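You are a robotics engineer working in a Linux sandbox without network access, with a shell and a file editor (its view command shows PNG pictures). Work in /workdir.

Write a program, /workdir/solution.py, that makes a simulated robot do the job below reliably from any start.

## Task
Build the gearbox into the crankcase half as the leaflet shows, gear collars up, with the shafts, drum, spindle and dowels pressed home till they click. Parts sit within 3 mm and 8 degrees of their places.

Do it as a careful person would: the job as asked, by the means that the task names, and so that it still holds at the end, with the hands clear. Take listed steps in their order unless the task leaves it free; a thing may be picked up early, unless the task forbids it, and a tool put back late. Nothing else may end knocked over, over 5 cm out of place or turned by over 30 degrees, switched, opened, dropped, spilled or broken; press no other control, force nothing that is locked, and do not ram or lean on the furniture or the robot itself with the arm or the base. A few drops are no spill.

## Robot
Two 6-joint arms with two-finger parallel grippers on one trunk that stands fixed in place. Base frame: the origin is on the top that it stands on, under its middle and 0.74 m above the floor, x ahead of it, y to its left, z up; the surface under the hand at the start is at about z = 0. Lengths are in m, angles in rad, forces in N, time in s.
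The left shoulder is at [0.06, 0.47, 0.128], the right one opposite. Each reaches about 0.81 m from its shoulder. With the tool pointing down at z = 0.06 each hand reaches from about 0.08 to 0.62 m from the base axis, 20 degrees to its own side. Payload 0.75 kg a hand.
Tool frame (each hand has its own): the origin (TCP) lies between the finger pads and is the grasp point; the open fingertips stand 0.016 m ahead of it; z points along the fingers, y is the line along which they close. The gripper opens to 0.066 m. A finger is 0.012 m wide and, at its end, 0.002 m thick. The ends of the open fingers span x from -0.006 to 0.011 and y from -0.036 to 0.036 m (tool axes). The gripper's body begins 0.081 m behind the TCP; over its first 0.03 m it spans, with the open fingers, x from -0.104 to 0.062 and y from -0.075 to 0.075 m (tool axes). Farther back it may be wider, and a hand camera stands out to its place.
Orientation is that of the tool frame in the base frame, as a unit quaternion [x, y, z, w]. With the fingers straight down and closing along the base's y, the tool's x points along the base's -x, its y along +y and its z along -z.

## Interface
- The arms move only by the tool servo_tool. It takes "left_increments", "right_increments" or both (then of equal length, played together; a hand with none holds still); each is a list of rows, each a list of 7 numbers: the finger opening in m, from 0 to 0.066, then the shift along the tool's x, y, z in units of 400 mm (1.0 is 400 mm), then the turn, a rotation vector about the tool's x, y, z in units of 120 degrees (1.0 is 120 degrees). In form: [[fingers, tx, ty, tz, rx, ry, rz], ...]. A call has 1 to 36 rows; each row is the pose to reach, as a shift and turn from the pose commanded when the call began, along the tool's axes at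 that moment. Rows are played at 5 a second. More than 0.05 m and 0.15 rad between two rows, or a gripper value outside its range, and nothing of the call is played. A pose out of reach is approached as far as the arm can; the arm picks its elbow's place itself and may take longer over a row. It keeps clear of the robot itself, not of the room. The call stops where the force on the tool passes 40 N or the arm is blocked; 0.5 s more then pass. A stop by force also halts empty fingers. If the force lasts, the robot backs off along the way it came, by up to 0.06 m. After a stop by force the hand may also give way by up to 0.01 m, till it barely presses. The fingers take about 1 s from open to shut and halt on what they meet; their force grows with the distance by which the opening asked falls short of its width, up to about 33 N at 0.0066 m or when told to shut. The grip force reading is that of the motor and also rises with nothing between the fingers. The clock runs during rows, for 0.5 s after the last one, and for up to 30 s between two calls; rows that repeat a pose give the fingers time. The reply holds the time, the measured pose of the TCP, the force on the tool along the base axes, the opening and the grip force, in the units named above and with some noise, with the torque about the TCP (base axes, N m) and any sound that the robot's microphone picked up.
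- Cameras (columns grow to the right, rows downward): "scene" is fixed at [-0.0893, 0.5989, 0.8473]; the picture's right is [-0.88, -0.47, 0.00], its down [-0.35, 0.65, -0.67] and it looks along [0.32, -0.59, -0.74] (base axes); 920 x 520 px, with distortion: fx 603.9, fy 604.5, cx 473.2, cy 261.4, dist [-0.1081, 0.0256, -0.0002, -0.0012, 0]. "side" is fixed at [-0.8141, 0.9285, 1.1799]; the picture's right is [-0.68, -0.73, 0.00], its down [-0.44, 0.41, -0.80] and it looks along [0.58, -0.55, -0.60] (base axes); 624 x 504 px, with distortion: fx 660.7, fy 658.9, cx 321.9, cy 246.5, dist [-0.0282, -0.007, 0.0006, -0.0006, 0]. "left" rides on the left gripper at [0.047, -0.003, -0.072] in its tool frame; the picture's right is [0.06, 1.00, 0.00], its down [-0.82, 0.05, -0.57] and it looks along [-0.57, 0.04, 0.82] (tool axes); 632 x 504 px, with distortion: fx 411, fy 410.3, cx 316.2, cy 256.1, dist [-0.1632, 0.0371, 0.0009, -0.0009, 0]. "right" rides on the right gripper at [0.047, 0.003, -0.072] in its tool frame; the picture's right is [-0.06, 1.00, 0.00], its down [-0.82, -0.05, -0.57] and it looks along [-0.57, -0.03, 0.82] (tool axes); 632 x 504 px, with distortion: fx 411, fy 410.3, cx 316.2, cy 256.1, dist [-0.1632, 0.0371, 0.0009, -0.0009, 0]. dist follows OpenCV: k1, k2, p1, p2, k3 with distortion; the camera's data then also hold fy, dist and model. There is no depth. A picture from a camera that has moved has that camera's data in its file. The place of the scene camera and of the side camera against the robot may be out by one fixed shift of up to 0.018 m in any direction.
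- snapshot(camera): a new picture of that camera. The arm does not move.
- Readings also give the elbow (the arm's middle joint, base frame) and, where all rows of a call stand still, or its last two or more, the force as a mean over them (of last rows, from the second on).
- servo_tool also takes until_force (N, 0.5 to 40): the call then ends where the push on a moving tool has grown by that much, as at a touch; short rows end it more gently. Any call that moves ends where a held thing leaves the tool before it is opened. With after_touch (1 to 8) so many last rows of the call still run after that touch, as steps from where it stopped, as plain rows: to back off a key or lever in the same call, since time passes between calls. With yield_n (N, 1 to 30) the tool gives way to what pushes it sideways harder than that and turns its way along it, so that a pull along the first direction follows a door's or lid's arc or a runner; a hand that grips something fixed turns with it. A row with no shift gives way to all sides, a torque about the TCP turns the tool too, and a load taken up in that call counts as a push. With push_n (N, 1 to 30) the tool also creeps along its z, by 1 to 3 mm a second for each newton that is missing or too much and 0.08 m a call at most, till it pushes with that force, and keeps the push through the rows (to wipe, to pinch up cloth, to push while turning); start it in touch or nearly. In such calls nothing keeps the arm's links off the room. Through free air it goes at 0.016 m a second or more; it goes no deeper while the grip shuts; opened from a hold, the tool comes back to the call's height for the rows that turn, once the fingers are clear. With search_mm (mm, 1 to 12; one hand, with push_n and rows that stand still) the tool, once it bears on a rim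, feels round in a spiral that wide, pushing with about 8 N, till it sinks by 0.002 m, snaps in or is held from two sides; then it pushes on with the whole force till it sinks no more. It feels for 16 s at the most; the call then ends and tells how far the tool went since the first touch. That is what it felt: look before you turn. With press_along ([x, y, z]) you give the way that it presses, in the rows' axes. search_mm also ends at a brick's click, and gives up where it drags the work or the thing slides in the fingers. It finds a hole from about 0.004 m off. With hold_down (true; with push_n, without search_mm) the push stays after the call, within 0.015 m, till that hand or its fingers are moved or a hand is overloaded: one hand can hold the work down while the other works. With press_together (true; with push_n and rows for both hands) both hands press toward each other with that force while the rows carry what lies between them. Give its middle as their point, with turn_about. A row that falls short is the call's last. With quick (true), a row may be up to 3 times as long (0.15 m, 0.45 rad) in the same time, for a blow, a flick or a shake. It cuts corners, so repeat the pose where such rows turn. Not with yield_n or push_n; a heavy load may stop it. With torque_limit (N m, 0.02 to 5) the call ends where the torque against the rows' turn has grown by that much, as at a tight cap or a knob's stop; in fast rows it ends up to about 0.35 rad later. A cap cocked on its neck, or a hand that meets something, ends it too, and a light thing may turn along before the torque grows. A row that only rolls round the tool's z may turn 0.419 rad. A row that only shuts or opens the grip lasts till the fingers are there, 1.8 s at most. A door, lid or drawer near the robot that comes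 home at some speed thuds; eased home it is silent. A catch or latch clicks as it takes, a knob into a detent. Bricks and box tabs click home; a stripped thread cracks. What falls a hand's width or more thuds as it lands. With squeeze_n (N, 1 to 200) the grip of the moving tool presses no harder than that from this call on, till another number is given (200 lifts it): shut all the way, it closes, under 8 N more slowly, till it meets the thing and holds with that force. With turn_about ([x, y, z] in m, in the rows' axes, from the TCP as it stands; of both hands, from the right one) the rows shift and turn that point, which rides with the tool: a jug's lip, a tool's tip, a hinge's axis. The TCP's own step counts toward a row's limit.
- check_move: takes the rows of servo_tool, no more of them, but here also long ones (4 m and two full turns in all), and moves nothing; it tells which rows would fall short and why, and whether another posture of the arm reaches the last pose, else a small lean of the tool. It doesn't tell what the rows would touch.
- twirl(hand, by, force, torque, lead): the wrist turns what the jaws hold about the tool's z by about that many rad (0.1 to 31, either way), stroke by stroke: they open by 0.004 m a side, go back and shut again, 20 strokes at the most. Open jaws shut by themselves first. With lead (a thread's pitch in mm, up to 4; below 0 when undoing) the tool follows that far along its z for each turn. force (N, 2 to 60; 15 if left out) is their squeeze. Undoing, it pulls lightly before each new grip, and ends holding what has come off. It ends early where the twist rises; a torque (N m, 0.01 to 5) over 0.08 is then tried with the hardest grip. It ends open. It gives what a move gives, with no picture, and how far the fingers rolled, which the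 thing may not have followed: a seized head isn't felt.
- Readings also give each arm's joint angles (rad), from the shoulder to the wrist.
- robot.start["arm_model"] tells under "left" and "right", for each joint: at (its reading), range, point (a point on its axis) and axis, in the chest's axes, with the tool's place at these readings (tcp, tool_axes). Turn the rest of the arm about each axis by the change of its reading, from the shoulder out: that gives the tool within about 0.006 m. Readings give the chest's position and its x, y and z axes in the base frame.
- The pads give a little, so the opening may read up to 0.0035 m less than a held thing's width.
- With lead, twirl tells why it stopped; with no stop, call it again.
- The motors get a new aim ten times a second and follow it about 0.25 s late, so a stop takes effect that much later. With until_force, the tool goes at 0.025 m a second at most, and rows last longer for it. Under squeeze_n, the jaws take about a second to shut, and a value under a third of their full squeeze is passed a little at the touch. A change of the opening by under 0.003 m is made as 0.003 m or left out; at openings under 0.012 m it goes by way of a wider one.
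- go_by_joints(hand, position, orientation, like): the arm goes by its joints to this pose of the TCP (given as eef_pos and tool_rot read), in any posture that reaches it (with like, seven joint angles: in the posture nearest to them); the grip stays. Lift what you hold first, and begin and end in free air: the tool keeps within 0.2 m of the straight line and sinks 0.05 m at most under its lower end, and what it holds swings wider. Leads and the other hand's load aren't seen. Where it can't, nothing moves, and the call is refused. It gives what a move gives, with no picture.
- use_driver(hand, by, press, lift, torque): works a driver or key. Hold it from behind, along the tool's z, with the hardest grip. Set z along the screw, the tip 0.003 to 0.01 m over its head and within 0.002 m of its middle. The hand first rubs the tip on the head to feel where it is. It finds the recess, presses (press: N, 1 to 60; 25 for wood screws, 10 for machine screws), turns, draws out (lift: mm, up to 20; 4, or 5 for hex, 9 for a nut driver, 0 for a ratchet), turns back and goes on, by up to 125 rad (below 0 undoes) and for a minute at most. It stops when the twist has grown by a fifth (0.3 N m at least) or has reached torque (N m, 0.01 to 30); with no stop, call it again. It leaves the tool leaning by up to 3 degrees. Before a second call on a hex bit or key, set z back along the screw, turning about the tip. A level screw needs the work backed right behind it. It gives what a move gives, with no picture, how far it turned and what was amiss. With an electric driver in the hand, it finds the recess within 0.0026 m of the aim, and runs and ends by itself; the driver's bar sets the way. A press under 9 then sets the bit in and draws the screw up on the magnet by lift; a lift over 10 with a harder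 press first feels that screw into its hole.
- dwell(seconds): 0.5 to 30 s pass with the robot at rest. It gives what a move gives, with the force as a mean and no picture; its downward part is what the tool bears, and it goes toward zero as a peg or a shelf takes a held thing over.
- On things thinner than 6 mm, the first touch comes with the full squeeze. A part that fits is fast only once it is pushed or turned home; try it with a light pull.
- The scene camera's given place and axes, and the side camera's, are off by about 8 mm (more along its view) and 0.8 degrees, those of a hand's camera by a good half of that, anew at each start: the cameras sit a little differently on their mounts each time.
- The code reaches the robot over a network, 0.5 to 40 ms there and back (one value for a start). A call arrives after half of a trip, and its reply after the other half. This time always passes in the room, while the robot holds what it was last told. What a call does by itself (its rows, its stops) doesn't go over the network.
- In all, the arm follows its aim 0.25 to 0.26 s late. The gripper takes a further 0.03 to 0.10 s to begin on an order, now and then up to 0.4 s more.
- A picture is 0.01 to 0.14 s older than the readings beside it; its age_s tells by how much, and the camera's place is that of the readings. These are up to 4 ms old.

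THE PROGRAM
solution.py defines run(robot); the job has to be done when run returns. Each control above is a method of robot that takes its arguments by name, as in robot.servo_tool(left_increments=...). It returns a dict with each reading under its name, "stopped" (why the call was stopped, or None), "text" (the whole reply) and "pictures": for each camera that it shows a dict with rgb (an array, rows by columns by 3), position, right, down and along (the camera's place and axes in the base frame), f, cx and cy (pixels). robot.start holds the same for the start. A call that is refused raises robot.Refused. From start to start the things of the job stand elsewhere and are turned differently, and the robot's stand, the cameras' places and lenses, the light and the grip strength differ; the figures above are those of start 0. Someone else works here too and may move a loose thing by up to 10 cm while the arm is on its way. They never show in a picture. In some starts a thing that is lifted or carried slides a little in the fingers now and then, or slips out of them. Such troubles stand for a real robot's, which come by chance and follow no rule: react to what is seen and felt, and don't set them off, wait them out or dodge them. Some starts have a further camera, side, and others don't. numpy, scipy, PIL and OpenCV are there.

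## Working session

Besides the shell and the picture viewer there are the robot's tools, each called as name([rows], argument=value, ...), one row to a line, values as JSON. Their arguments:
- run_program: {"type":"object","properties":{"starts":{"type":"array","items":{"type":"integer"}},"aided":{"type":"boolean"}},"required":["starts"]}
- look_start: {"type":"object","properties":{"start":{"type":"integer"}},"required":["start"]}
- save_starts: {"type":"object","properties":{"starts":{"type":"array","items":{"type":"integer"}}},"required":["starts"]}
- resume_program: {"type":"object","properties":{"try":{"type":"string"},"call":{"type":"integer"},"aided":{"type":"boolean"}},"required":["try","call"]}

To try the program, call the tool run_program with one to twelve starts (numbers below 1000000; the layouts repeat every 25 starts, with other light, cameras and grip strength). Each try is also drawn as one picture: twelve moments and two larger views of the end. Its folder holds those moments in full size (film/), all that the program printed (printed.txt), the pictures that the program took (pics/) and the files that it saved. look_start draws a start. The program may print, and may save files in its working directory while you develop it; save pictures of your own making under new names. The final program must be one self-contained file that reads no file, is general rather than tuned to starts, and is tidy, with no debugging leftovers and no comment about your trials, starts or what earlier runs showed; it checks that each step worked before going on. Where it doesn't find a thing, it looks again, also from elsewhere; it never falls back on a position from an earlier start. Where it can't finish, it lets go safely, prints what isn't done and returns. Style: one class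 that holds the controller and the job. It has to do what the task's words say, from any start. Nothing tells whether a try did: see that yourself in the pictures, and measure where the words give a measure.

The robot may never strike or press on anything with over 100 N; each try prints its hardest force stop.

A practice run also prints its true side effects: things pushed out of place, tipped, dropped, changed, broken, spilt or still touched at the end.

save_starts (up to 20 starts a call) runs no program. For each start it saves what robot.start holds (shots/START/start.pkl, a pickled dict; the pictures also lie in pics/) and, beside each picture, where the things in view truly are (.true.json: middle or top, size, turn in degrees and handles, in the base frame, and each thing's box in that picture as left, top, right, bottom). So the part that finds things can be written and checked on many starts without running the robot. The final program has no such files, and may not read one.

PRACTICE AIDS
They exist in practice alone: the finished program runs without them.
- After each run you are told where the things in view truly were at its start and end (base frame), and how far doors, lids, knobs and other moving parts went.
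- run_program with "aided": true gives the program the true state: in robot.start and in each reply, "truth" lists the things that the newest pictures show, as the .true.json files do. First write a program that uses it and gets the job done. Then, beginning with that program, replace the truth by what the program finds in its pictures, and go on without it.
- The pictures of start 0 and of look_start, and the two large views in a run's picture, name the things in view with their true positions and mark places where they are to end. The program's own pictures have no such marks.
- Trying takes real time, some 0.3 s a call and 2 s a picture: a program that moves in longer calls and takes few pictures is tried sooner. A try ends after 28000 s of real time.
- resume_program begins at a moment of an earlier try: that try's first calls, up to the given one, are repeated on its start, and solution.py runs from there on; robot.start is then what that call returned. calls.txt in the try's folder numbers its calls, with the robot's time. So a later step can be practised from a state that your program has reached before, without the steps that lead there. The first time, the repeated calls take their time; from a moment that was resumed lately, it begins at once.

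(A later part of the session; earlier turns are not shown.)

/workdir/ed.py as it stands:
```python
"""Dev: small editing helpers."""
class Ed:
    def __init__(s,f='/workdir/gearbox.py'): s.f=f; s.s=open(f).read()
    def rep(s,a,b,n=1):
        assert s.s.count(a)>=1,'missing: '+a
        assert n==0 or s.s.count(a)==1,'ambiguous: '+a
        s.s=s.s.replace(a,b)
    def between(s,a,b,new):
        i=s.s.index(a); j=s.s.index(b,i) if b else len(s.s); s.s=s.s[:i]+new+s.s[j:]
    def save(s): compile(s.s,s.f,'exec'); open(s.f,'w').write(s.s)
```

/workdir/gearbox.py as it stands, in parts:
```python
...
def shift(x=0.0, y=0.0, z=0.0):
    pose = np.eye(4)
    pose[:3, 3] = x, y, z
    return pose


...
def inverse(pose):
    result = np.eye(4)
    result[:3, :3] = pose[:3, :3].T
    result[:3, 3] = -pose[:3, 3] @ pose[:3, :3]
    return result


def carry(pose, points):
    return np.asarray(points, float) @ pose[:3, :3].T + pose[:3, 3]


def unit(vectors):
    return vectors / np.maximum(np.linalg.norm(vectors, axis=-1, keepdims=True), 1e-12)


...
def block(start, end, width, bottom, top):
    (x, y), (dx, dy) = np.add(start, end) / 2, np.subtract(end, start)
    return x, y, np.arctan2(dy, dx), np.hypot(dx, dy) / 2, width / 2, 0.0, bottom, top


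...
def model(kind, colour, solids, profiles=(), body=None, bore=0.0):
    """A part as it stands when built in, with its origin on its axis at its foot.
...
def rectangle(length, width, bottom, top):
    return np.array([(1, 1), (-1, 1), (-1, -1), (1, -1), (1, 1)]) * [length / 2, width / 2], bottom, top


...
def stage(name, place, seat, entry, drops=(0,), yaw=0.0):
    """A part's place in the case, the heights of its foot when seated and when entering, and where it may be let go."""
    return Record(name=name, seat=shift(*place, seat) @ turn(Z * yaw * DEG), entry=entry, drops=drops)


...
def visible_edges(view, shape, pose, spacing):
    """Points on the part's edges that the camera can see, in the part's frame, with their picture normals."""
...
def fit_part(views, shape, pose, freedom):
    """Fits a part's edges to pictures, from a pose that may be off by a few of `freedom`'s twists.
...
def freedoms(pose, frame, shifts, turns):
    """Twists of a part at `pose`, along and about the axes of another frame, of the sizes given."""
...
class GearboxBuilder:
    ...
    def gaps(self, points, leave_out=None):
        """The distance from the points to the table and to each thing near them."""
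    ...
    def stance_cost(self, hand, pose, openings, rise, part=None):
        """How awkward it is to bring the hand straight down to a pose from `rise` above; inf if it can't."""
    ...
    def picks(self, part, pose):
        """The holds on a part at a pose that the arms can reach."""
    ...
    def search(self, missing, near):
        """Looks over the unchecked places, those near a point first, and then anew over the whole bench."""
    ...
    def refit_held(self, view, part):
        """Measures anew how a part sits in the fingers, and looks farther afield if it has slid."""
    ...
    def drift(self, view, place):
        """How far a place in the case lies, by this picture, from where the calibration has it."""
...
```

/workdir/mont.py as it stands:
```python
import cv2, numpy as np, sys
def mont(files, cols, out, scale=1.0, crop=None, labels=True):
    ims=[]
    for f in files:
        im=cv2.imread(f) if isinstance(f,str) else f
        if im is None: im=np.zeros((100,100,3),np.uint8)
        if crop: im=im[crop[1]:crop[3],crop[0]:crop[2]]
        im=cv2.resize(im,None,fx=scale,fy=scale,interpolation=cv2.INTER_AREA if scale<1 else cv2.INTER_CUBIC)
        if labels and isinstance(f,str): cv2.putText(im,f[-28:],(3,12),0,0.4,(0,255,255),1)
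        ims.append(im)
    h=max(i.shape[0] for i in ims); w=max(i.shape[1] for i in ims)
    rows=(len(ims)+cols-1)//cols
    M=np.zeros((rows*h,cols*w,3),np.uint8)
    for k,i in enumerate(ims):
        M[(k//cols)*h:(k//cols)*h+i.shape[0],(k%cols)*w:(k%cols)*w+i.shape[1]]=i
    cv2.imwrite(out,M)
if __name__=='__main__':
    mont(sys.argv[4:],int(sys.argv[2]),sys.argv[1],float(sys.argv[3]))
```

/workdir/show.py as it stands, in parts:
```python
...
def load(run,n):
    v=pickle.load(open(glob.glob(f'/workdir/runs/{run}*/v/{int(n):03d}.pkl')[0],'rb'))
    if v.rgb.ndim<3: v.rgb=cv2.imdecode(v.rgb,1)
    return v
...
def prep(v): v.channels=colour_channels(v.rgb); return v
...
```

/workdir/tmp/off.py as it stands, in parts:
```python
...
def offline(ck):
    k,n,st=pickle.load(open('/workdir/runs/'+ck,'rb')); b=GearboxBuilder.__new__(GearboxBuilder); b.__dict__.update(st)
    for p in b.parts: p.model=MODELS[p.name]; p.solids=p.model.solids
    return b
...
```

View /workdir/tmp/m.png

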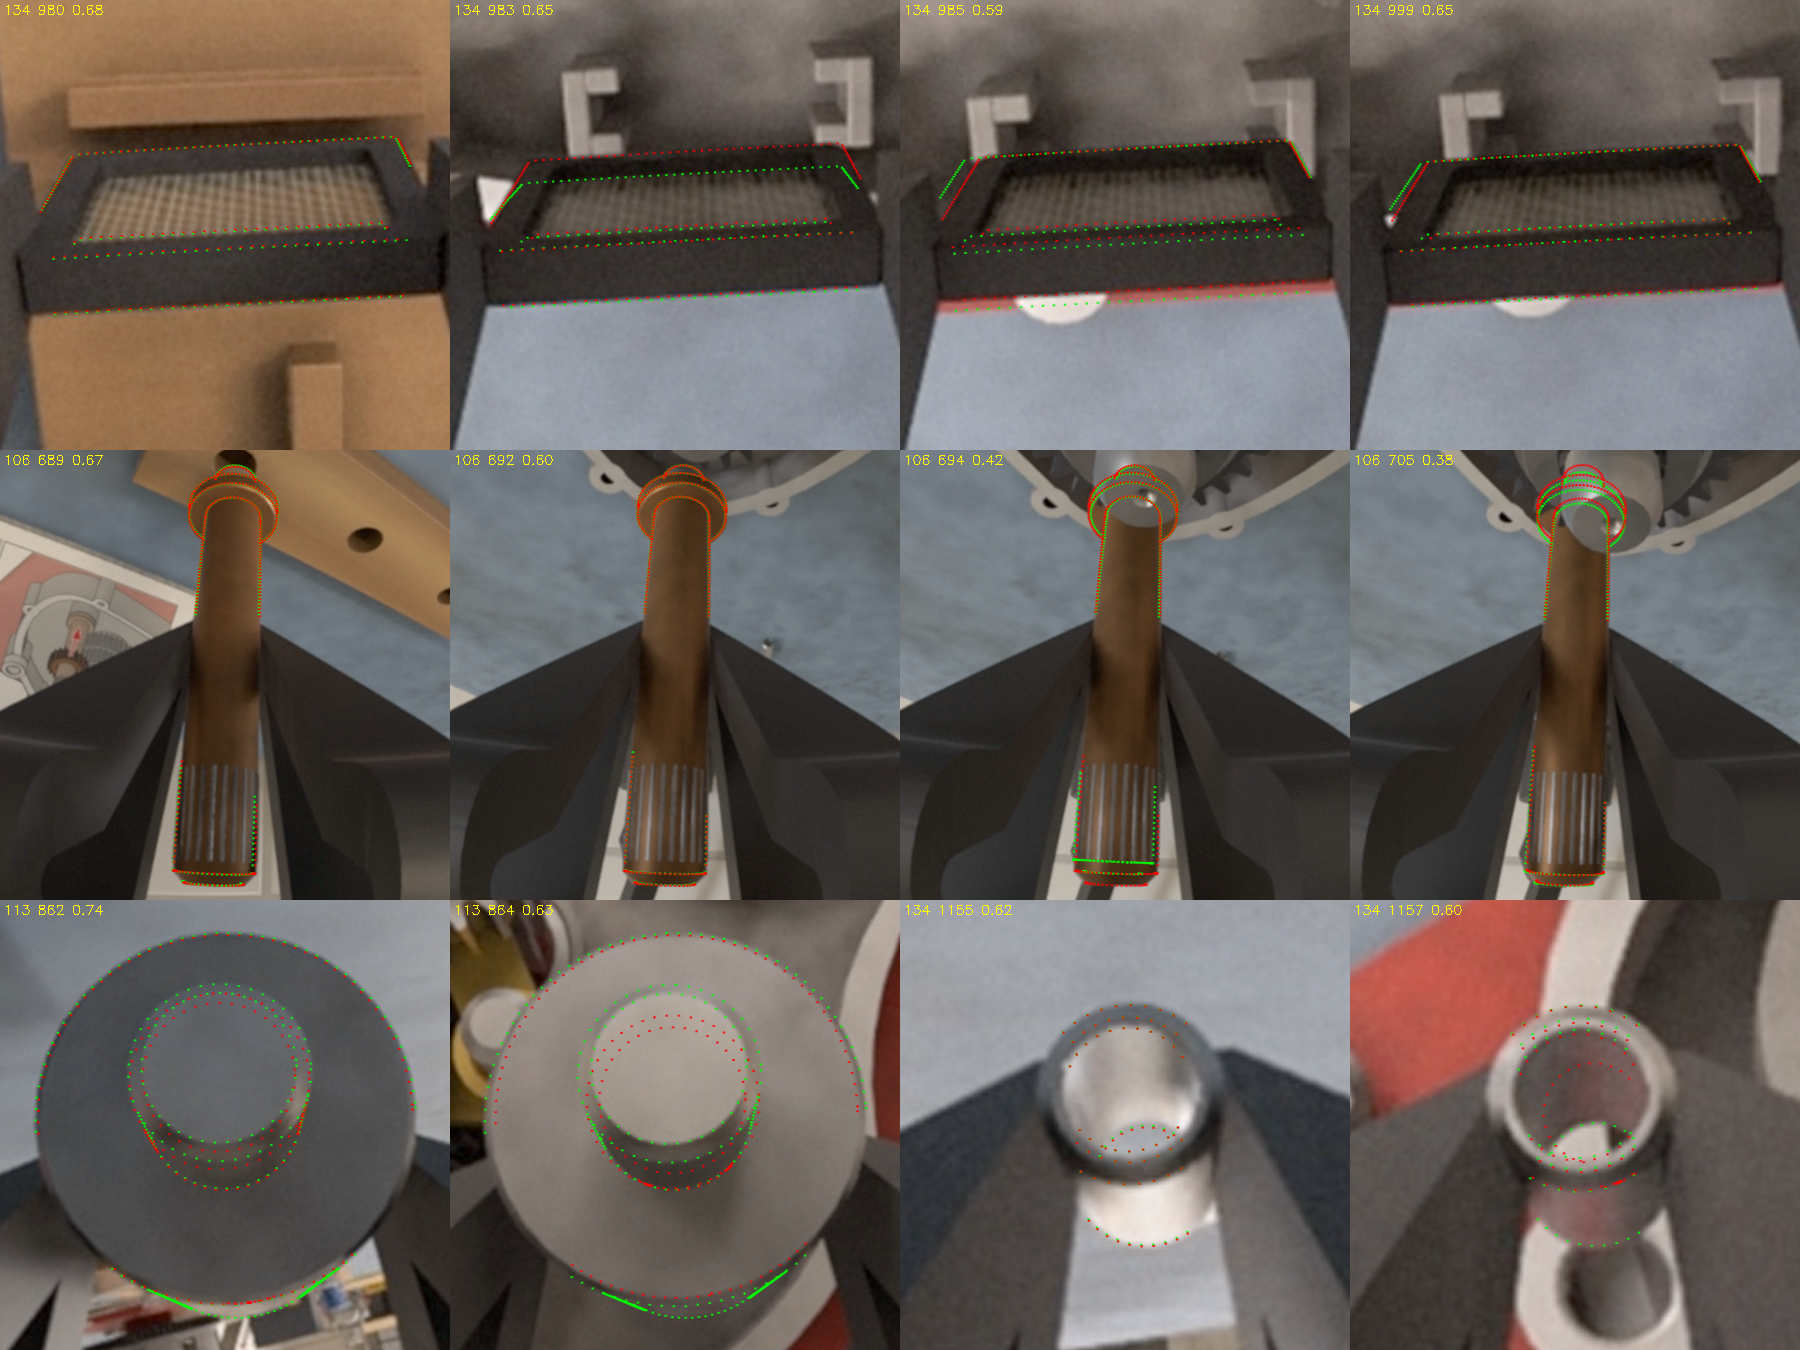

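```bash
cd /workdir; cat > tmp/e47.py <<'EOF'
from ed import Ed
e=Ed()
e.between('    def refit_held','    def drift','''    def refit_held(self, view, part):
        """Measures anew how a part sits in the fingers, and looks farther along the pads if it has slid."""
        before, pads = view.tool @ inverse(part.first_grip), view.tool @ shift(z=10)
        pose, found = fit_part([view], part.model, before, freedoms(before, pads, (1.2, 0.4, 1.2), (0.5, 3, 0.5)))
        best = found
        for slide in (np.arange(-40, 17, 8) if part.model.height > 50 else (0,)) if found < 0.85 * part.clarity else ():
            start = view.tool @ inverse(part.grip) @ shift(z=slide)
            other, share = fit_part([view], part.model, start, freedoms(start, pads, (4.5, 0.1, 4.5), (0.1, 12, 0.1)))
            merit = share - 0.04 - 0.02 * np.sqrt(np.linalg.norm(carry(other @ inverse(before), pads[:3, 3]) - pads[:3, 3]))
            if merit > max(best, 0.2):
                best, pose, found, part.first_grip = merit, other, share, inverse(other) @ view.tool
        part.clarity = max(found, 0.93 * part.clarity)
        if found > 0.22:
            part.grip = inverse(pose) @ view.tool
        return found > 0.22

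''')
e.rep('''    starts = [np.zeros(len(freedom)), *trials[np.argsort(-scores)[:3]]]
''','''    starts = [np.zeros(len(freedom))]
    for _ in range(3):
        starts.append(trials[scores.argmax()])
        scores -= 0.1 * (np.linalg.norm((trials - starts[-1]) @ (freedom * [1, 1, 1, 15, 15, 15]), axis=1) < spacing * 2)
''')
e.save()
EOF
python -m tmp.e47; python -m tmp.t11 043_start134:980,983,985,999 042_start106:689,692,694,705 042_start113:543,545,563,565; python - <<'EOF'
from tmp.off import *
b=offline('043_start110/ck00.pkl')
for k in (0,13,14):
    p=b.parts[k]; seen=set()
    for pick in b.picks(p,p.pose):
        c=inverse(pick.grip@b.mount[pick.hand]); key=hl(pick.pose@pick.grip)[1]
        if key in seen or (k==14 and abs(key)%15): continue
        seen.add(key); f=c[:3,3]; print(p.name,key,'angle %.2f'%np.arctan2(-f[1],f[2]),'steep %.2f'%unit((pick.grip@b.mount[pick.hand])[:3,3])[2])
EOF
```

```text
countershaft 20 angle 0.40 steep 0.85
countershaft 30 angle 0.45 steep 0.78
countershaft 40 angle 0.51 steep 0.70
countershaft 50 angle 0.57 steep 0.61
kick spindle 20 angle 0.45 steep 0.87
kick spindle 30 angle 0.53 steep 0.82
kick spindle 40 angle 0.60 steep 0.76
kick spindle 50 angle 0.67 steep 0.69
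shift drum -60 angle 0.39 steep 0.74
shift drum -45 angle 0.49 steep 0.62
shift drum -30 angle 0.58 steep 0.48
shift drum -15 angle 0.65 steep 0.30
shift drum 0 angle 0.70 steep 0.09
shift drum 15 angle 0.71 steep -0.15
shift drum 30 angle -0.04 steep 0.92
shift drum 45 angle 0.06 steep 0.97
shift drum 60 angle 0.15 steep 1.00Traceback (most recent call last):
  File "<frozen runpy>", line 203, in _run_module_as_main
  File "<frozen runpy>", line 88, in _run_code
  File "/workdir/tmp/t11.py", line 8, in <module>
    v=prep(load(run,n))
           ~~~~^^^^^^^
  File "/workdir/show.py", line 6, in load
    v=pickle.load(open(glob.glob(f'/workdir/runs/{run}*/v/{int(n):03d}.pkl')[0],'rb'))
                       ~~~~~~~~~~~~~~~~~~~~~~~~~~~~~~~~~~~~~~~~~~~~~~~~~~~~~^^^
IndexError: list index out of range
```

View /workdir/tmp/m.png

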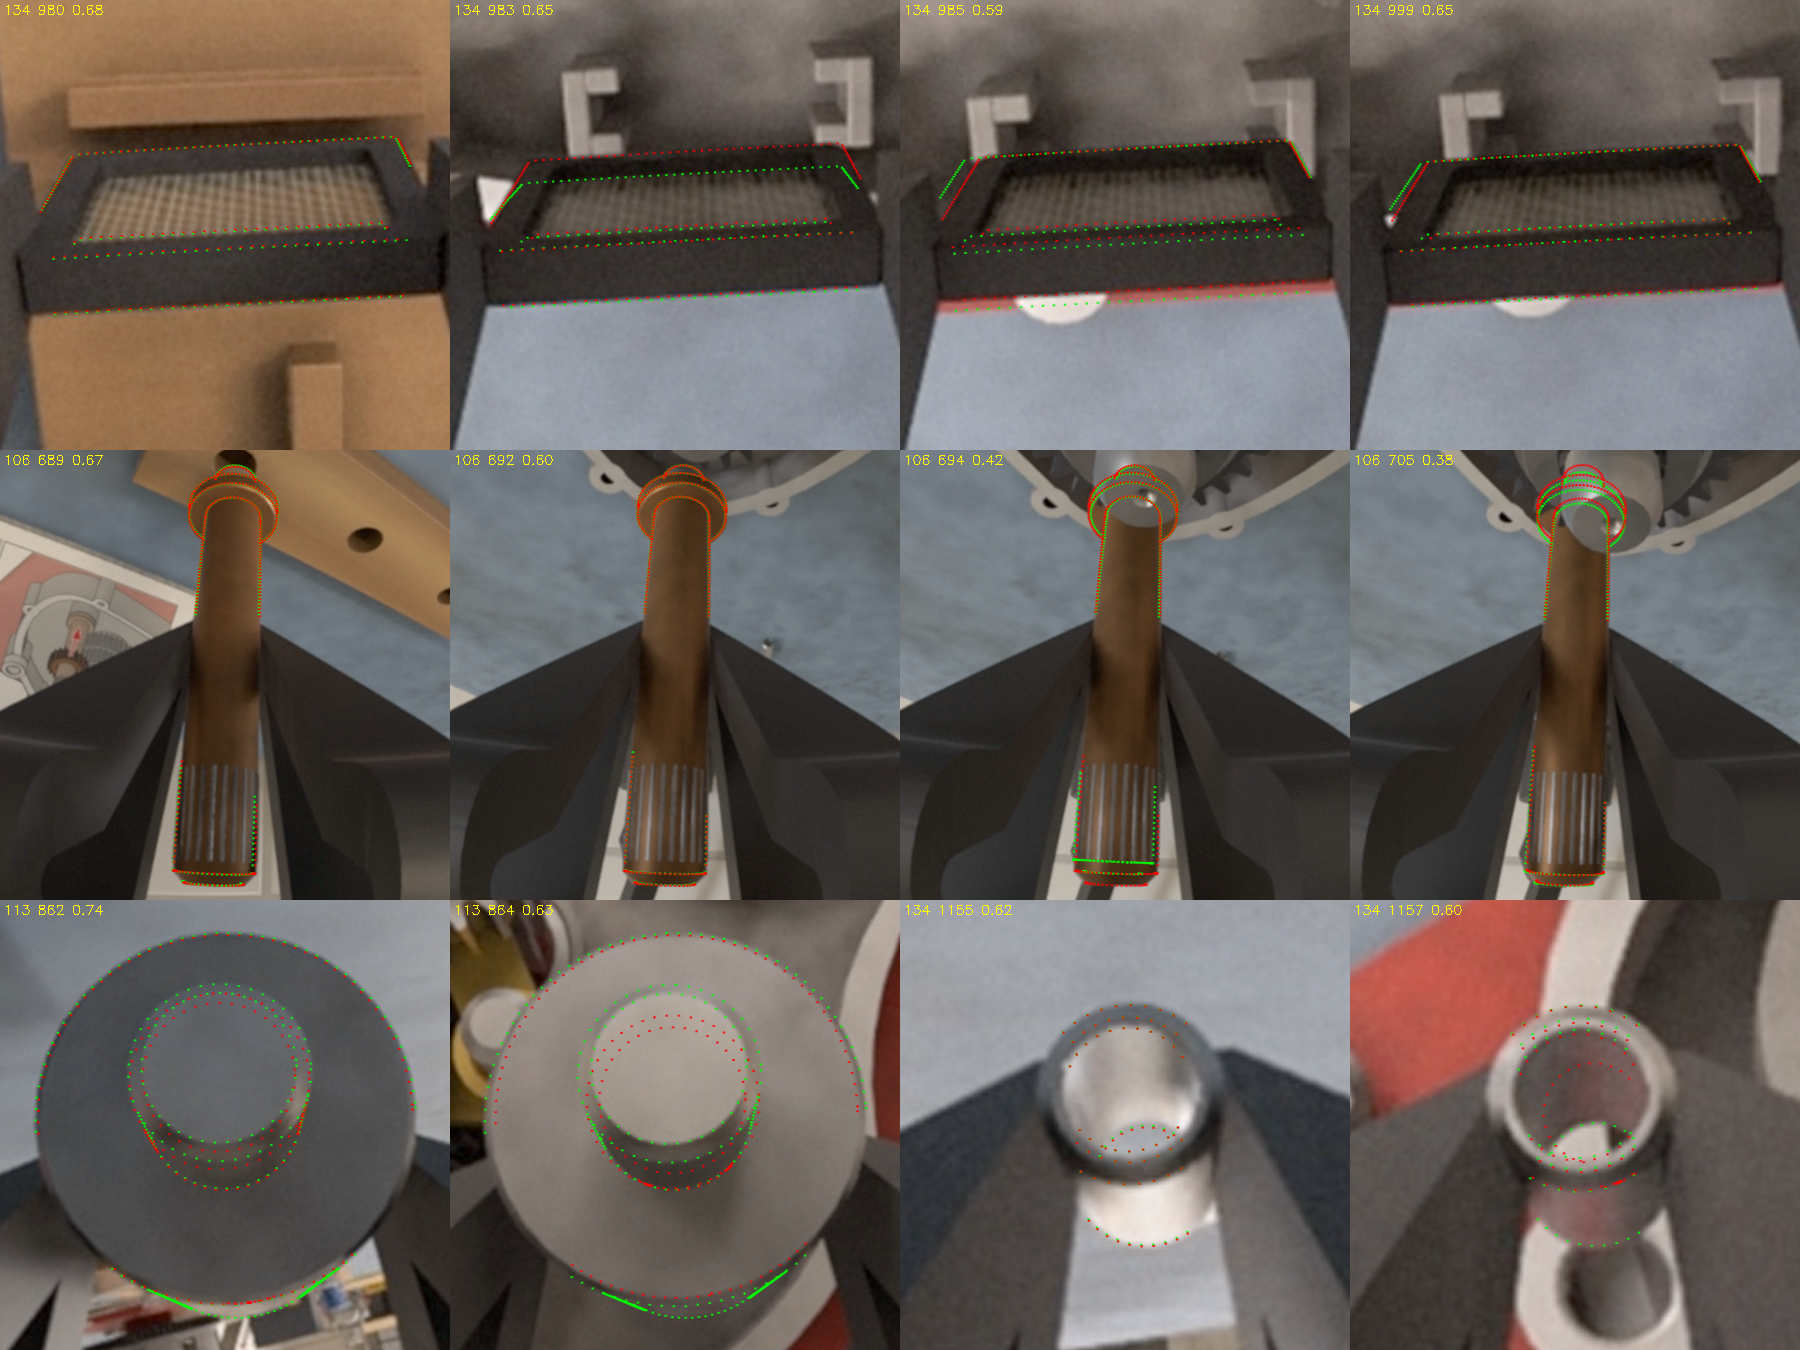

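```bash
cd /workdir; cat > tmp/e48.py <<'EOF'
from ed import Ed
e=Ed()
e.between('    def release_cost','    def best_release','''    def view_cost(self, part, camera, pose):
        """How poorly a camera sees the foot of a part at this pose: too flat, end-on, at the picture's edge or hidden."""
        steepness, (_, down, ahead) = unit(carry(inverse(pose), camera[:3, 3]))[2], carry(inverse(camera), pose[:3, 3])
        hidden = self.gaps(np.linspace(pose[:3, 3], camera[:3, 3], 12)[2:], part).min() < 2
        return (25 * max(0.0, 0.6 - steepness) + 150 * max(0.0, steepness - 0.95) * (part.model.kind == "drum")
                + 50 * max(0.0, np.arctan2(-down, ahead) - 0.47) + 6 * hidden)

    def release_cost(self, part, pick, goal, pose):
        """How awkward it is to bring a part that is held like this to a pose."""
        tool = pose @ pick.grip
        key = pick.hand, *np.round(tool[:3].ravel() * np.tile([20, 20, 20, 0.5], 3)).astype(int)
        if key not in goal.known:
            openings = pick.width, min(66, pick.width + 7)
            goal.known[key] = self.stance_cost(pick.hand, tool, openings, goal.above - pose[2, 3], part)
        if goal.entry is None or goal.known[key] == np.inf:
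            return goal.known[key]
        hovering = shift(z=goal.entry + 15 - pose[2, 3]) @ pose
        return goal.known[key] + self.view_cost(part, hovering @ pick.grip @ self.mount[pick.hand], hovering)

''')
e.rep('''        for reach in (1.5, 4.0):
            pose, found = fit_part([view], assembly, self.case, freedoms(self.case, shift(*place), (reach, reach, 0.7 * reach), (0.25,) * 3))
            if found > 0.36:
                break
        return (carry(pose @ inverse(self.case), place) - place) * (found > 0.25)
''','''        for reach, enough in ((1.5, 0.34), (4.0, 0.4)):
            pose, found = fit_part([view], assembly, self.case, freedoms(self.case, shift(*place), (reach, reach, 0.7 * reach), (0.25,) * 3))
            if found > enough:
                return carry(pose @ inverse(self.case), place) - place
        return np.zeros(3)
''')
e.save()
EOF
python -m tmp.e48; cat > tmp/cmp.sh <<'EOF'
python -m tmp.t10 drum,shaft,gear,fork,washer,strainer,dowel "$@" > tmp/o.txt; python - <<'PY'
import re,numpy as np,collections
rows=collections.defaultdict(list)
for l in open('/workdir/tmp/o.txt'):
    m=re.match(r'(\d+) (\d+) (.*?) step \[(.*?)\] vs old \[(.*?)\] found (\S+)',l)
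    st=np.array(m.group(4).split(),float); d=np.array(m.group(5).split(),float); f=float(m.group(6))
    rows[m.group(3)].append((np.linalg.norm(d),f))
    if np.linalg.norm(d)>2.2 or np.linalg.norm(st)>3 or f<0.3: print(l.strip())
for k,v in rows.items():
    v=np.array(v); print(k,len(v),'diff med %.2f'%np.median(v[:,0]),'found min %.2f med %.2f'%(v[:,1].min(),np.median(v[:,1])))
PY
EOF
sh tmp/cmp.sh 043_start110 043_start116 043_start134 042_start113 042_start108 042_start106
```

```text
116 924 case dowe step [-0.7  0.2 -0.9] vs old [-2.  -0.  -1.8] found 0.65 0.0s
134 515 large mai step [ 1.8 -0.1  3.5] vs old [-0. -0.  0.] found 0.63 0.1s
134 983 oil strai step [-2.1 -0.4  0.6] vs old [-1.1 -0.5 -3.8] found 0.65 0.1s
134 985 oil strai step [ 3.6 -0.4 -1.8] vs old [ 2.5 -0.6 -5.8] found 0.60 0.1s
134 999 oil strai step [-1.1  0.3  2.4] vs old [ 1.2 -0.2 -2.8] found 0.65 0.1s
134 1157 case dowe step [ 0.4 -0.1  0. ] vs old [-3.2 -0.1 -2.6] found 0.61 0.1s
134 1159 case dowe step [-0.1  0.  -0.3] vs old [-4.9 -0.1 -4.7] found 0.56 0.0s
134 1161 case dowe step [ 0.  -0.   0.1] vs old [-5.6 -0.1 -4.8] found 0.54 0.0s
134 1174 case dowe step [-0.1 -0.1  0.2] vs old [-5.  -0.2 -4.9] found 0.55 0.0s
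134 2081 case dowe step [0.2 0.8 0.7] vs old [-9.2 -0.1  3.7] found 0.65 0.1s
113 187 small mai step [1.8 0.  2.7] vs old [ 0.4  0.1 -0.5] found 0.61 0.1s
113 545 kick spin step [13.7 -0.  12.2] vs old [12.6 -0.1 13.8] found 0.88 0.7s
113 547 kick spin step [ 0.2 -1.1  0.3] vs old [11.7 -0.2 14.8] found 0.87 0.1s
113 549 kick spin step [ 0.3  0.4 -0.4] vs old [11.5 -0.  14.3] found 0.84 0.1s
113 563 kick spin step [ 0.6 -0.3 -1.2] vs old [10.1  0.  14.9] found 0.78 0.1s
113 565 kick spin step [-1.  -1.4  3. ] vs old [11.1 -0.1 11.5] found 0.73 0.1s
113 663 shift dru step [-5.5 -0.7  2.3] vs old [-0.9 -1.2  2.8] found 0.65 0.8s
113 689 shift dru step [-1.2 -0.4 -0.9] vs old [-1.8 -0.6 -2.7] found 0.72 0.1s
113 692 shift dru step [0.4 0.1 0. ] vs old [-2.1 -0.2 -4.6] found 0.67 0.1s
113 694 shift dru step [ 0.  -0.2  0. ] vs old [-1.9 -0.2 -4.6] found 0.64 0.1s
113 704 shift dru step [-0.1  0.2 -0.1] vs old [-2.   0.1 -4.8] found 0.64 0.1s
113 706 shift dru step [ 0.  -0.1  0.1] vs old [-2.   0.2 -4.7] found 0.63 0.1s
113 862 shift dru step [-0.9 -0.2 -0.4] vs old [-1.4 -0.1 -2.3] found 0.74 0.1s
113 864 shift dru step [ 0.3 -0.  -0. ] vs old [-6.8  0.  -8.6] found 0.68 0.1s
113 866 shift dru step [-0.  -0.3 -0. ] vs old [-6.6 -0.1 -8.5] found 0.71 0.1s
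113 877 shift dru step [0. 0. 0.] vs old [-6.5 -0.  -8.4] found 0.73 0.1s
113 889 shift dru step [-0.   0.1 -0.1] vs old [-6.9  0.1 -8.6] found 0.70 0.1s
106 689 kick spin step [ 0.   0.8 -3.3] vs old [ 0.  0. -0.] found 0.65 0.1s
106 694 kick spin step [-1.   0.4  2.7] vs old [-0.4  0.4  2.4] found 0.56 0.8s
106 705 kick spin step [ 0.9 -0.4 -3. ] vs old [-2.2  0.   1.3] found 0.52 0.8s
106 707 kick spin step [-0.   0.1  2. ] vs old [-3.7 -0.1  4.2] found 0.49 0.8s
106 1016 case dowe step [3.8 0.1 6.9] vs old [-3.2 -0.5  6.6] found 0.65 0.1s
106 1018 case dowe step [ 0.8  0.4 -1.1] vs old [-1.9 -0.2  4.4] found 0.61 0.1s
106 1590 case dowe step [-0.2 -0.1  0.5] vs old [ 0.6 -0.  -2.4] found 0.65 0.1s
106 1592 case dowe step [-1.  -0.   3.1] vs old [ 0.1  0.1 -0.4] found 0.61 0.1s
countersh 18 diff med 0.00 found min 0.62 med 0.68
mainshaft 25 diff med 0.10 found min 0.49 med 0.56
largest c 26 diff med 0.00 found min 0.63 med 0.67
small mai 19 diff med 0.36 found min 0.56 med 0.61
large cou 22 diff med 0.00 found min 0.61 med 0.66
shift for 52 diff med 0.22 found min 0.51 med 0.65
medium ma 19 diff med 0.24 found min 0.53 med 0.61
small cou 23 diff med 0.00 found min 0.58 med 0.65
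large mai 21 diff med 0.00 found min 0.52 med 0.62
smallest  18 diff med 0.10 found min 0.57 med 0.61
thrust wa 42 diff med 0.17 found min 0.61 med 0.66
kick spin 25 diff med 0.14 found min 0.49 med 0.65
shift dru 37 diff med 0.72 found min 0.59 med 0.70
kick pini 23 diff med 0.14 found min 0.56 med 0.64
oil strai 27 diff med 0.55 found min 0.60 med 0.69
case dowe 122 diff med 0.36 found min 0.52 med 0.65
```

```bash
cd /workdir; cat > tmp/t8.py <<'EOF'
from tmp.off import *
from show import load,prep,overlay,mont
import gearbox,re,os
L=[]; _fit=gearbox.fit_part
def spy(views,shape,pose,fr): r=_fit(views,shape,pose,fr); L.append(r[1]); return r
gearbox.fit_part=spy
for run in sys.argv[1:]:
  out=[]
  for l in open(f'runs/{run}/log.txt'):
    m=re.search(r'checkpoint (\d+)',l)
    if m: k=int(m.group(1)); b=offline(f'{run}/ck{k:02d}.pkl'); cnt=0
    if 'plan ' in l: cnt=0
    if 'drift' in l:
        n=int(l[1:].split()[0]); f=f'runs/{run}/v/{n:03d}.pkl'
        if not os.path.exists(f) or cnt>=2: continue
        v=prep(load(run,n))
        if v.tag!='held': continue
        cnt+=1
        p=b.parts[k]; p.grip=inverse(v.fitted)@v.tool; b.held=p; place=carry(b.case,p.stage.seat[:3,3]*[1,1,0]+Z*p.stage.entry)
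        del L[:]; d=b.drift(v,place); old=np.array(re.search(r'drift \[(.*?)\]',l).group(1).split(),float); out.append(L[0])
        if len(L)>1 or np.linalg.norm(d-old)>0.6: print(run[-3:],k,n,hl(v.tool),'new',d,np.round(np.array(L)*100),'old',old,l.split()[-1],flush=True)
  print(run,np.percentile(out,[0,10,50,90])*100)
EOF
python -m tmp.t8 043_start110 043_start134 042_start106 043_start112 042_start108
```

```text
043_start110 [40.3 44.1 56.1 69.7]
134 13 706 (-121, 30) new [0. 0. 0.] [14. 24.] old [ 0. -0.  0.] 0.24
134 13 722 (-121, 29) new [0. 0. 0.] [13. 32.] old [ 2.5 -8.1  2.8] 0.30
043_start134 [12.9 49.6 60.4 82.7]
106 13 694 (-121, 31) new [ 3.  -1.8  1.7] [49.] old [ 2.3 -1.8  0.6] 0.34
106 13 709 (-121, 35) new [ 2.7 -2.2  1.8] [43.] old [ 0. -0. -0.] 0.24
106 17 1049 (100, -60) new [0. 0. 0.] [19. 36.] old [ 0. -0. -0.] 0.18
106 17 1065 (100, -61) new [0. 0. 0.] [19. 32.] old [ 0. -0. -0.] 0.17
106 17 1163 (100, -63) new [0. 0. 0.] [18. 31.] old [ 0. -0. -0.] 0.19
106 17 1175 (100, -61) new [0. 0. 0.] [18. 35.] old [ 0. -0. -0.] 0.19
106 17 1245 (100, -60) new [0. 0. 0.] [19. 33.] old [ 0. -0. -0.] 0.18
106 17 1259 (100, -60) new [0. 0. 0.] [18. 33.] old [-0. -0. -0.] 0.17
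106 17 1389 (100, -60) new [0. 0. 0.] [18. 34.] old [-0. -0. -0.] 0.17
106 17 1399 (100, -61) new [0. 0. 0.] [19. 34.] old [-0. -0. -0.] 0.19
042_start106 [17.6 18.4 48.4 63.8]
112 17 901 (60, -55) new [-1.  -0.1  1.2] [38.] old [-1.3 -0.4 -0. ] 0.39
043_start112 [36.1 43.4 57.9 72.2]
042_start108 [46.  47.3 57.3 72.7]
```

```bash
cd /workdir; cat > tmp/e49.py <<'EOF'
from ed import Ed
e=Ed()
e.rep("        for slide in (np.arange(-40, 17, 8) if part.model.height > 50 else (0,)) if found < 0.85 * part.clarity else ():\n","        for slide in np.arange(-40, 17, 8) if part.model.height > 50 and found < 0.85 * part.clarity else (0,):\n")
e.rep('''        for reach, enough in ((1.5, 0.34), (4.0, 0.4)):
''','''        chance = 2.2 / np.sqrt(len(visible_edges(view, assembly, self.case, 1.0)[0]) + 1)
        for reach, enough in ((1.5, 0.27), (4.0, 0.2)):
''')
e.rep("            if found > enough:\n","            if found > enough + chance:\n")
e.save()
EOF
python -m tmp.e49; sed -i 's/def spy(views,shape,pose,fr): r=_fit(views,shape,pose,fr); L.append(r\[1\]); return r/def spy(views,shape,pose,fr): global N; N=len(visible_edges(views[0],shape,pose,1.0)[0]); r=_fit(views,shape,pose,fr); L.append(r[1]); return r/; s/l.split()\[-1\],flush/l.split()[-1],N,flush/' tmp/t8.py; python -m tmp.t8 043_start134 042_start106 043_start112;  sh tmp/cmp.sh 043_start110 043_start116 043_start134 043_start111 042_start108 042_start107 | grep -v "134 11[567]"
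```

```text
134 13 706 (-121, 30) new [0. 0. 0.] [14. 24.] old [ 0. -0.  0.] 0.24 19
134 13 722 (-121, 29) new [0. 0. 0.] [13. 32.] old [ 2.5 -8.1  2.8] 0.30 5
043_start134 [12.9 49.6 60.4 82.7]
106 13 694 (-121, 31) new [ 3.  -1.8  1.7] [49.] old [ 2.3 -1.8  0.6] 0.34 156
106 13 709 (-121, 35) new [ 2.8 -2.1  2. ] [43. 46.] old [ 0. -0. -0.] 0.24 108
106 17 1049 (100, -60) new [ 0.7 -5.1  5.2] [19. 36.] old [ 0. -0. -0.] 0.18 1452
106 17 1065 (100, -61) new [ 0.8 -5.2  5.4] [19. 32.] old [ 0. -0. -0.] 0.17 1661
106 17 1163 (100, -63) new [ 1.  -4.5  5.7] [18. 31.] old [ 0. -0. -0.] 0.19 1822
106 17 1175 (100, -61) new [ 0.9 -5.   5.4] [18. 35.] old [ 0. -0. -0.] 0.19 1509
106 17 1245 (100, -60) new [ 0.4 -4.8  5.7] [19. 33.] old [ 0. -0. -0.] 0.18 1572
106 17 1259 (100, -60) new [ 0.6 -4.8  5.3] [18. 33.] old [-0. -0. -0.] 0.17 1520
106 17 1389 (100, -60) new [ 0.7 -5.1  5.3] [18. 34.] old [-0. -0. -0.] 0.17 1512
106 17 1399 (100, -61) new [ 0.2 -4.5  5.9] [19. 34.] old [-0. -0. -0.] 0.19 1634
042_start106 [17.6 18.4 48.4 63.8]
112 17 901 (60, -55) new [-1.  -0.1  1.2] [38.] old [-1.3 -0.4 -0. ] 0.39 1293
043_start112 [36.1 43.4 57.9 72.2]
116 924 case dowe step [-0.7  0.2 -0.9] vs old [-2.  -0.  -1.8] found 0.65 0.1s
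134 515 large mai step [ 1.8 -0.1  3.5] vs old [-0. -0.  0.] found 0.63 0.2s
134 983 oil strai step [-4.5  0.   5.6] vs old [-3.5 -0.1  1.2] found 0.78 0.1s
134 985 oil strai step [-0.4 -0.   0.8] vs old [-3.8  0.1  1.9] found 0.73 0.1s
134 999 oil strai step [ 0.5 -0.2 -1.1] vs old [-3.5 -0.   1.3] found 0.78 0.1s
134 2081 case dowe step [0.2 0.8 0.7] vs old [-9.2 -0.1  3.7] found 0.65 0.1s
111 675 oil strai step [-3.1  0.2 -0.2] vs old [-3.6  0.2  0.5] found 0.81 0.1s
111 677 oil strai step [-0.8  0.   1.5] vs old [-4.3  0.2  1.8] found 0.84 0.1s
countersh 18 diff med 0.00 found min 0.62 med 0.70
mainshaft 22 diff med 0.10 found min 0.49 med 0.61
largest c 25 diff med 0.00 found min 0.63 med 0.67
small mai 19 diff med 0.14 found min 0.56 med 0.61
large cou 22 diff med 0.00 found min 0.63 med 0.66
shift for 50 diff med 0.21 found min 0.56 med 0.67
medium ma 19 diff med 0.24 found min 0.53 med 0.61
small cou 22 diff med 0.00 found min 0.58 med 0.65
large mai 21 diff med 0.00 found min 0.52 med 0.62
smallest  18 diff med 0.10 found min 0.57 med 0.65
thrust wa 44 diff med 0.22 found min 0.61 med 0.69
kick spin 23 diff med 0.14 found min 0.59 med 0.64
shift dru 22 diff med 0.10 found min 0.65 med 0.71
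kick pini 25 diff med 0.14 found min 0.58 med 0.65
oil strai 26 diff med 0.21 found min 0.61 med 0.70
case dowe 98 diff med 0.32 found min 0.52 med 0.65
```

```bash
cd /workdir; grep "held" runs/043_start111/log.txt | awk '{n=substr($1,2)+0} n>665 && n<690' | cut -c1-100; python -m tmp.t11 043_start134:980,983 043_start111:672,675
```

```text
[672 898s]    held moved [ 0.4 -0.1  0.3] rot [-0.2 -0.8  0.4] tilt 0.5 found 0.88  w 34.7
[675 904s]    held moved [ 0.1 -0.1  0.1] rot [-0.1  0.2  0. ] tilt 0.7 found 0.83  w 34.7
[677 906s]    held moved [-0.1  0.  -0.1] rot [-0.  -0.   0.1] tilt 0.1 found 0.87  w 34.7
```

View /workdir/tmp/m.png

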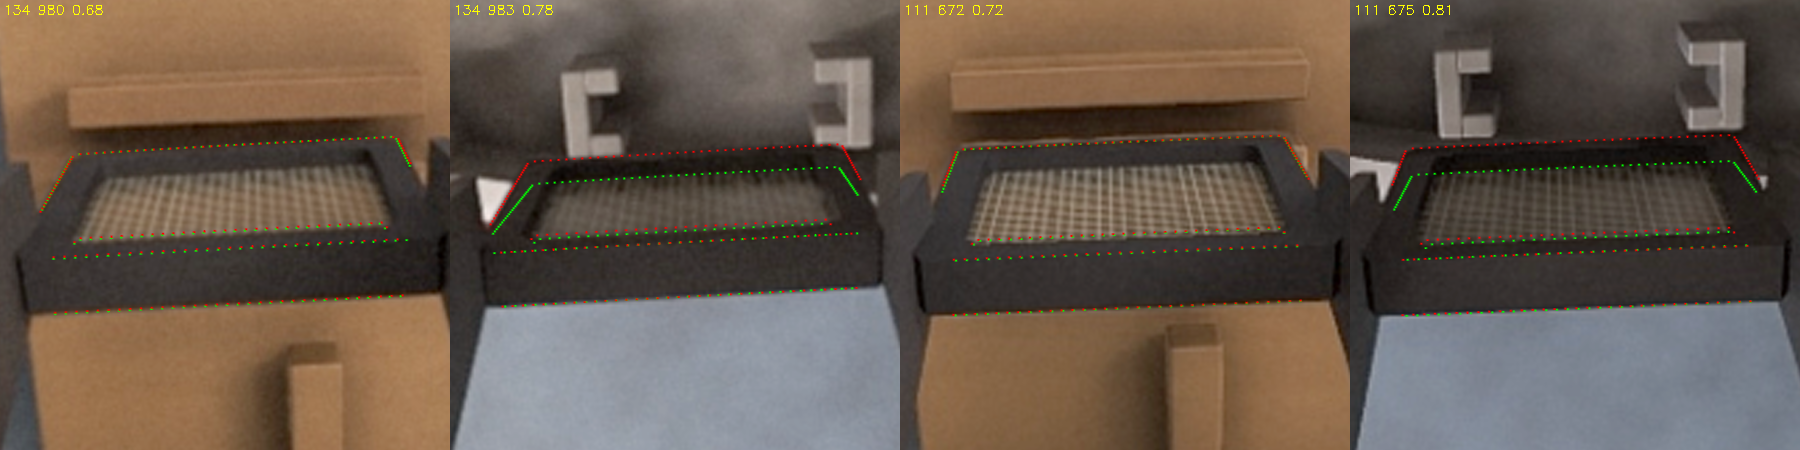

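```bash
cd /workdir; cat > tmp/e50.py <<'EOF'
from ed import Ed
e=Ed()
e.rep('''        for slide in np.arange(-40, 17, 8) if part.model.height > 50 and found < 0.85 * part.clarity else (0,):
''','''        slides = np.arange(-40, 17, 8) if part.model.height > 50 else (0,)
        for slide in slides if found < 0.87 * part.clarity else ():
''')
e.rep('''[block((-18, 0), (18, 0), 5, 0, 34)], [rectangle(36, 5, 0, 34), rectangle(27, 5, 29.5, 29.5)]),''',
'''[block((-18, 0), (18, 0), 5, 0, 34)],
                          [rectangle(36, 5, 0, 34), rectangle(28, 5, 30, 30), rectangle(28, 0.4, 4, 4)],
                          [*(block((-18, 0), (18, 0), 5, low, low + 4) for low in (0, 30)),
                           *(block((x, 0), (x + 4, 0), 5, 0, 34) for x in (-18, 14))]),''')
e.save()
EOF
python -m tmp.e50;  python -m tmp.t11 043_start134:980,983 043_start111:672,675; python -m tmp.t10 strainer 043_start110 043_start111 043_start112 043_start114 043_start116 043_start134 042_start106 042_start113 042_start115
```

```text
110 661 oil strai step [-0.4 -0.1  0.3] vs old [ 0.4  0.2 -0.3] found 0.66 0.1s
110 663 oil strai step [ 0.2  0.1 -0.1] vs old [0.9 0.6 0.1] found 0.61 0.2s
110 665 oil strai step [-0.4 -0.2 -0.9] vs old [-0.   0.2 -0. ] found 0.57 0.2s
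110 676 oil strai step [-0.2  0.   0.1] vs old [-0.1  0.1  0.3] found 0.53 0.2s
110 688 oil strai step [ 0.1  0.  -0.3] vs old [-0.3  0.2  0.6] found 0.50 0.1s
111 672 oil strai step [-0.2 -0.1  1.1] vs old [0.2 0.  1.4] found 0.71 0.1s
111 675 oil strai step [ 0.2  0.1 -0.6] vs old [0.2 0.1 0.9] found 0.66 0.1s
111 677 oil strai step [-1.2 -0.  -0.9] vs old [-0.9  0.  -0.1] found 0.63 0.1s
112 750 oil strai step [-0.1 -0.1  0.6] vs old [ 0.4  0.2 -0.3] found 0.65 0.1s
112 753 oil strai step [ 0.2 -0.  -0.1] vs old [0.6 0.2 0.7] found 0.61 0.2s
112 755 oil strai step [-0.4 -0.2 -0.9] vs old [0.  0.  0.1] found 0.56 0.2s
114 695 oil strai step [-0.9  0.6  1.5] vs old [-0.1 -0.   0.9] found 0.65 0.2s
114 698 oil strai step [ 0.6  0.1 -0.7] vs old [ 0.6 -0.1  0.8] found 0.61 0.2s
114 700 oil strai step [-1.4 -0.7 -0.6] vs old [-0.8 -0.7  0.5] found 0.57 0.1s
114 713 oil strai step [ 0.5  0.2 -0.1] vs old [-0.3 -0.5  0.5] found 0.56 0.1s
114 715 oil strai step [-0.1 -0.1  0.2] vs old [-0.5 -0.6  0.8] found 0.56 0.1s
116 759 oil strai step [-0.9  0.4  2.1] vs old [-0.6 -0.   2.2] found 0.65 0.2s
116 762 oil strai step [ 1.  -0.2 -2.1] vs old [ 0.  -0.1  0.3] found 0.61 0.2s
116 764 oil strai step [ 0.1  0.2 -0.5] vs old [ 0.1 -0.  -0.1] found 0.56 0.2s
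116 775 oil strai step [-0.1 -0.   0.2] vs old [ 0. -0.  0.] found 0.52 0.2s
116 777 oil strai step [ 0.1 -0.  -0.2] vs old [ 0.1 -0.  -0.1] found 0.49 0.1s
134 980 oil strai step [-0.7  0.2  0.9] vs old [ 0.1 -0.3  0.6] found 0.65 0.2s
134 983 oil strai step [-0.4  0.   0.7] vs old [ 0.9 -0.2 -3.4] found 0.61 0.2s
134 985 oil strai step [ 0.9  0.4 -1.5] vs old [ 2.   0.4 -5.2] found 0.56 0.2s
134 999 oil strai step [-0.9 -0.5  1.7] vs old [ 0.9 -0.  -2.9] found 0.55 0.1s
106 871 oil strai step [ 0.3 -0.   1.7] vs old [-0.2  0.4  0.8] found 0.65 0.1s
106 874 oil strai step [-0.9  0.2 -0.8] vs old [-1.1  0.6  1.1] found 0.61 0.1s
106 876 oil strai step [ 0.4 -0.3  0.6] vs old [-0.6  0.3  1.2] found 0.57 0.1s
106 887 oil strai step [-0.4  0.4 -1.1] vs old [-1.   0.7  0.4] found 0.60 0.1s
106 903 oil strai step [-0.1 -0.2  0.5] vs old [-1.1  0.6  0.9] found 0.57 0.1s
113 1109 oil strai step [ 0.2 -0.   0.2] vs old [ 0.5  0.2 -0.4] found 0.65 0.1s
113 1111 oil strai step [ 0.1  0.1 -0.1] vs old [0.7 0.5 0.7] found 0.61 0.2s
113 1113 oil strai step [ 0.2 -0.2 -0.2] vs old [0.4 0.  1.5] found 0.56 0.2s
115 667 oil strai step [ 0.4  0.4 -0.1] vs old [ 0.9  0.1 -0.3] found 0.65 0.2s
115 669 oil strai step [-0. -0. -0.] vs old [ 0.8  0.1 -0.2] found 0.61 0.2s
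115 671 oil strai step [-1.4  0.1  2.7] vs old [-0.7  0.1  2.6] found 0.56 0.1s
```

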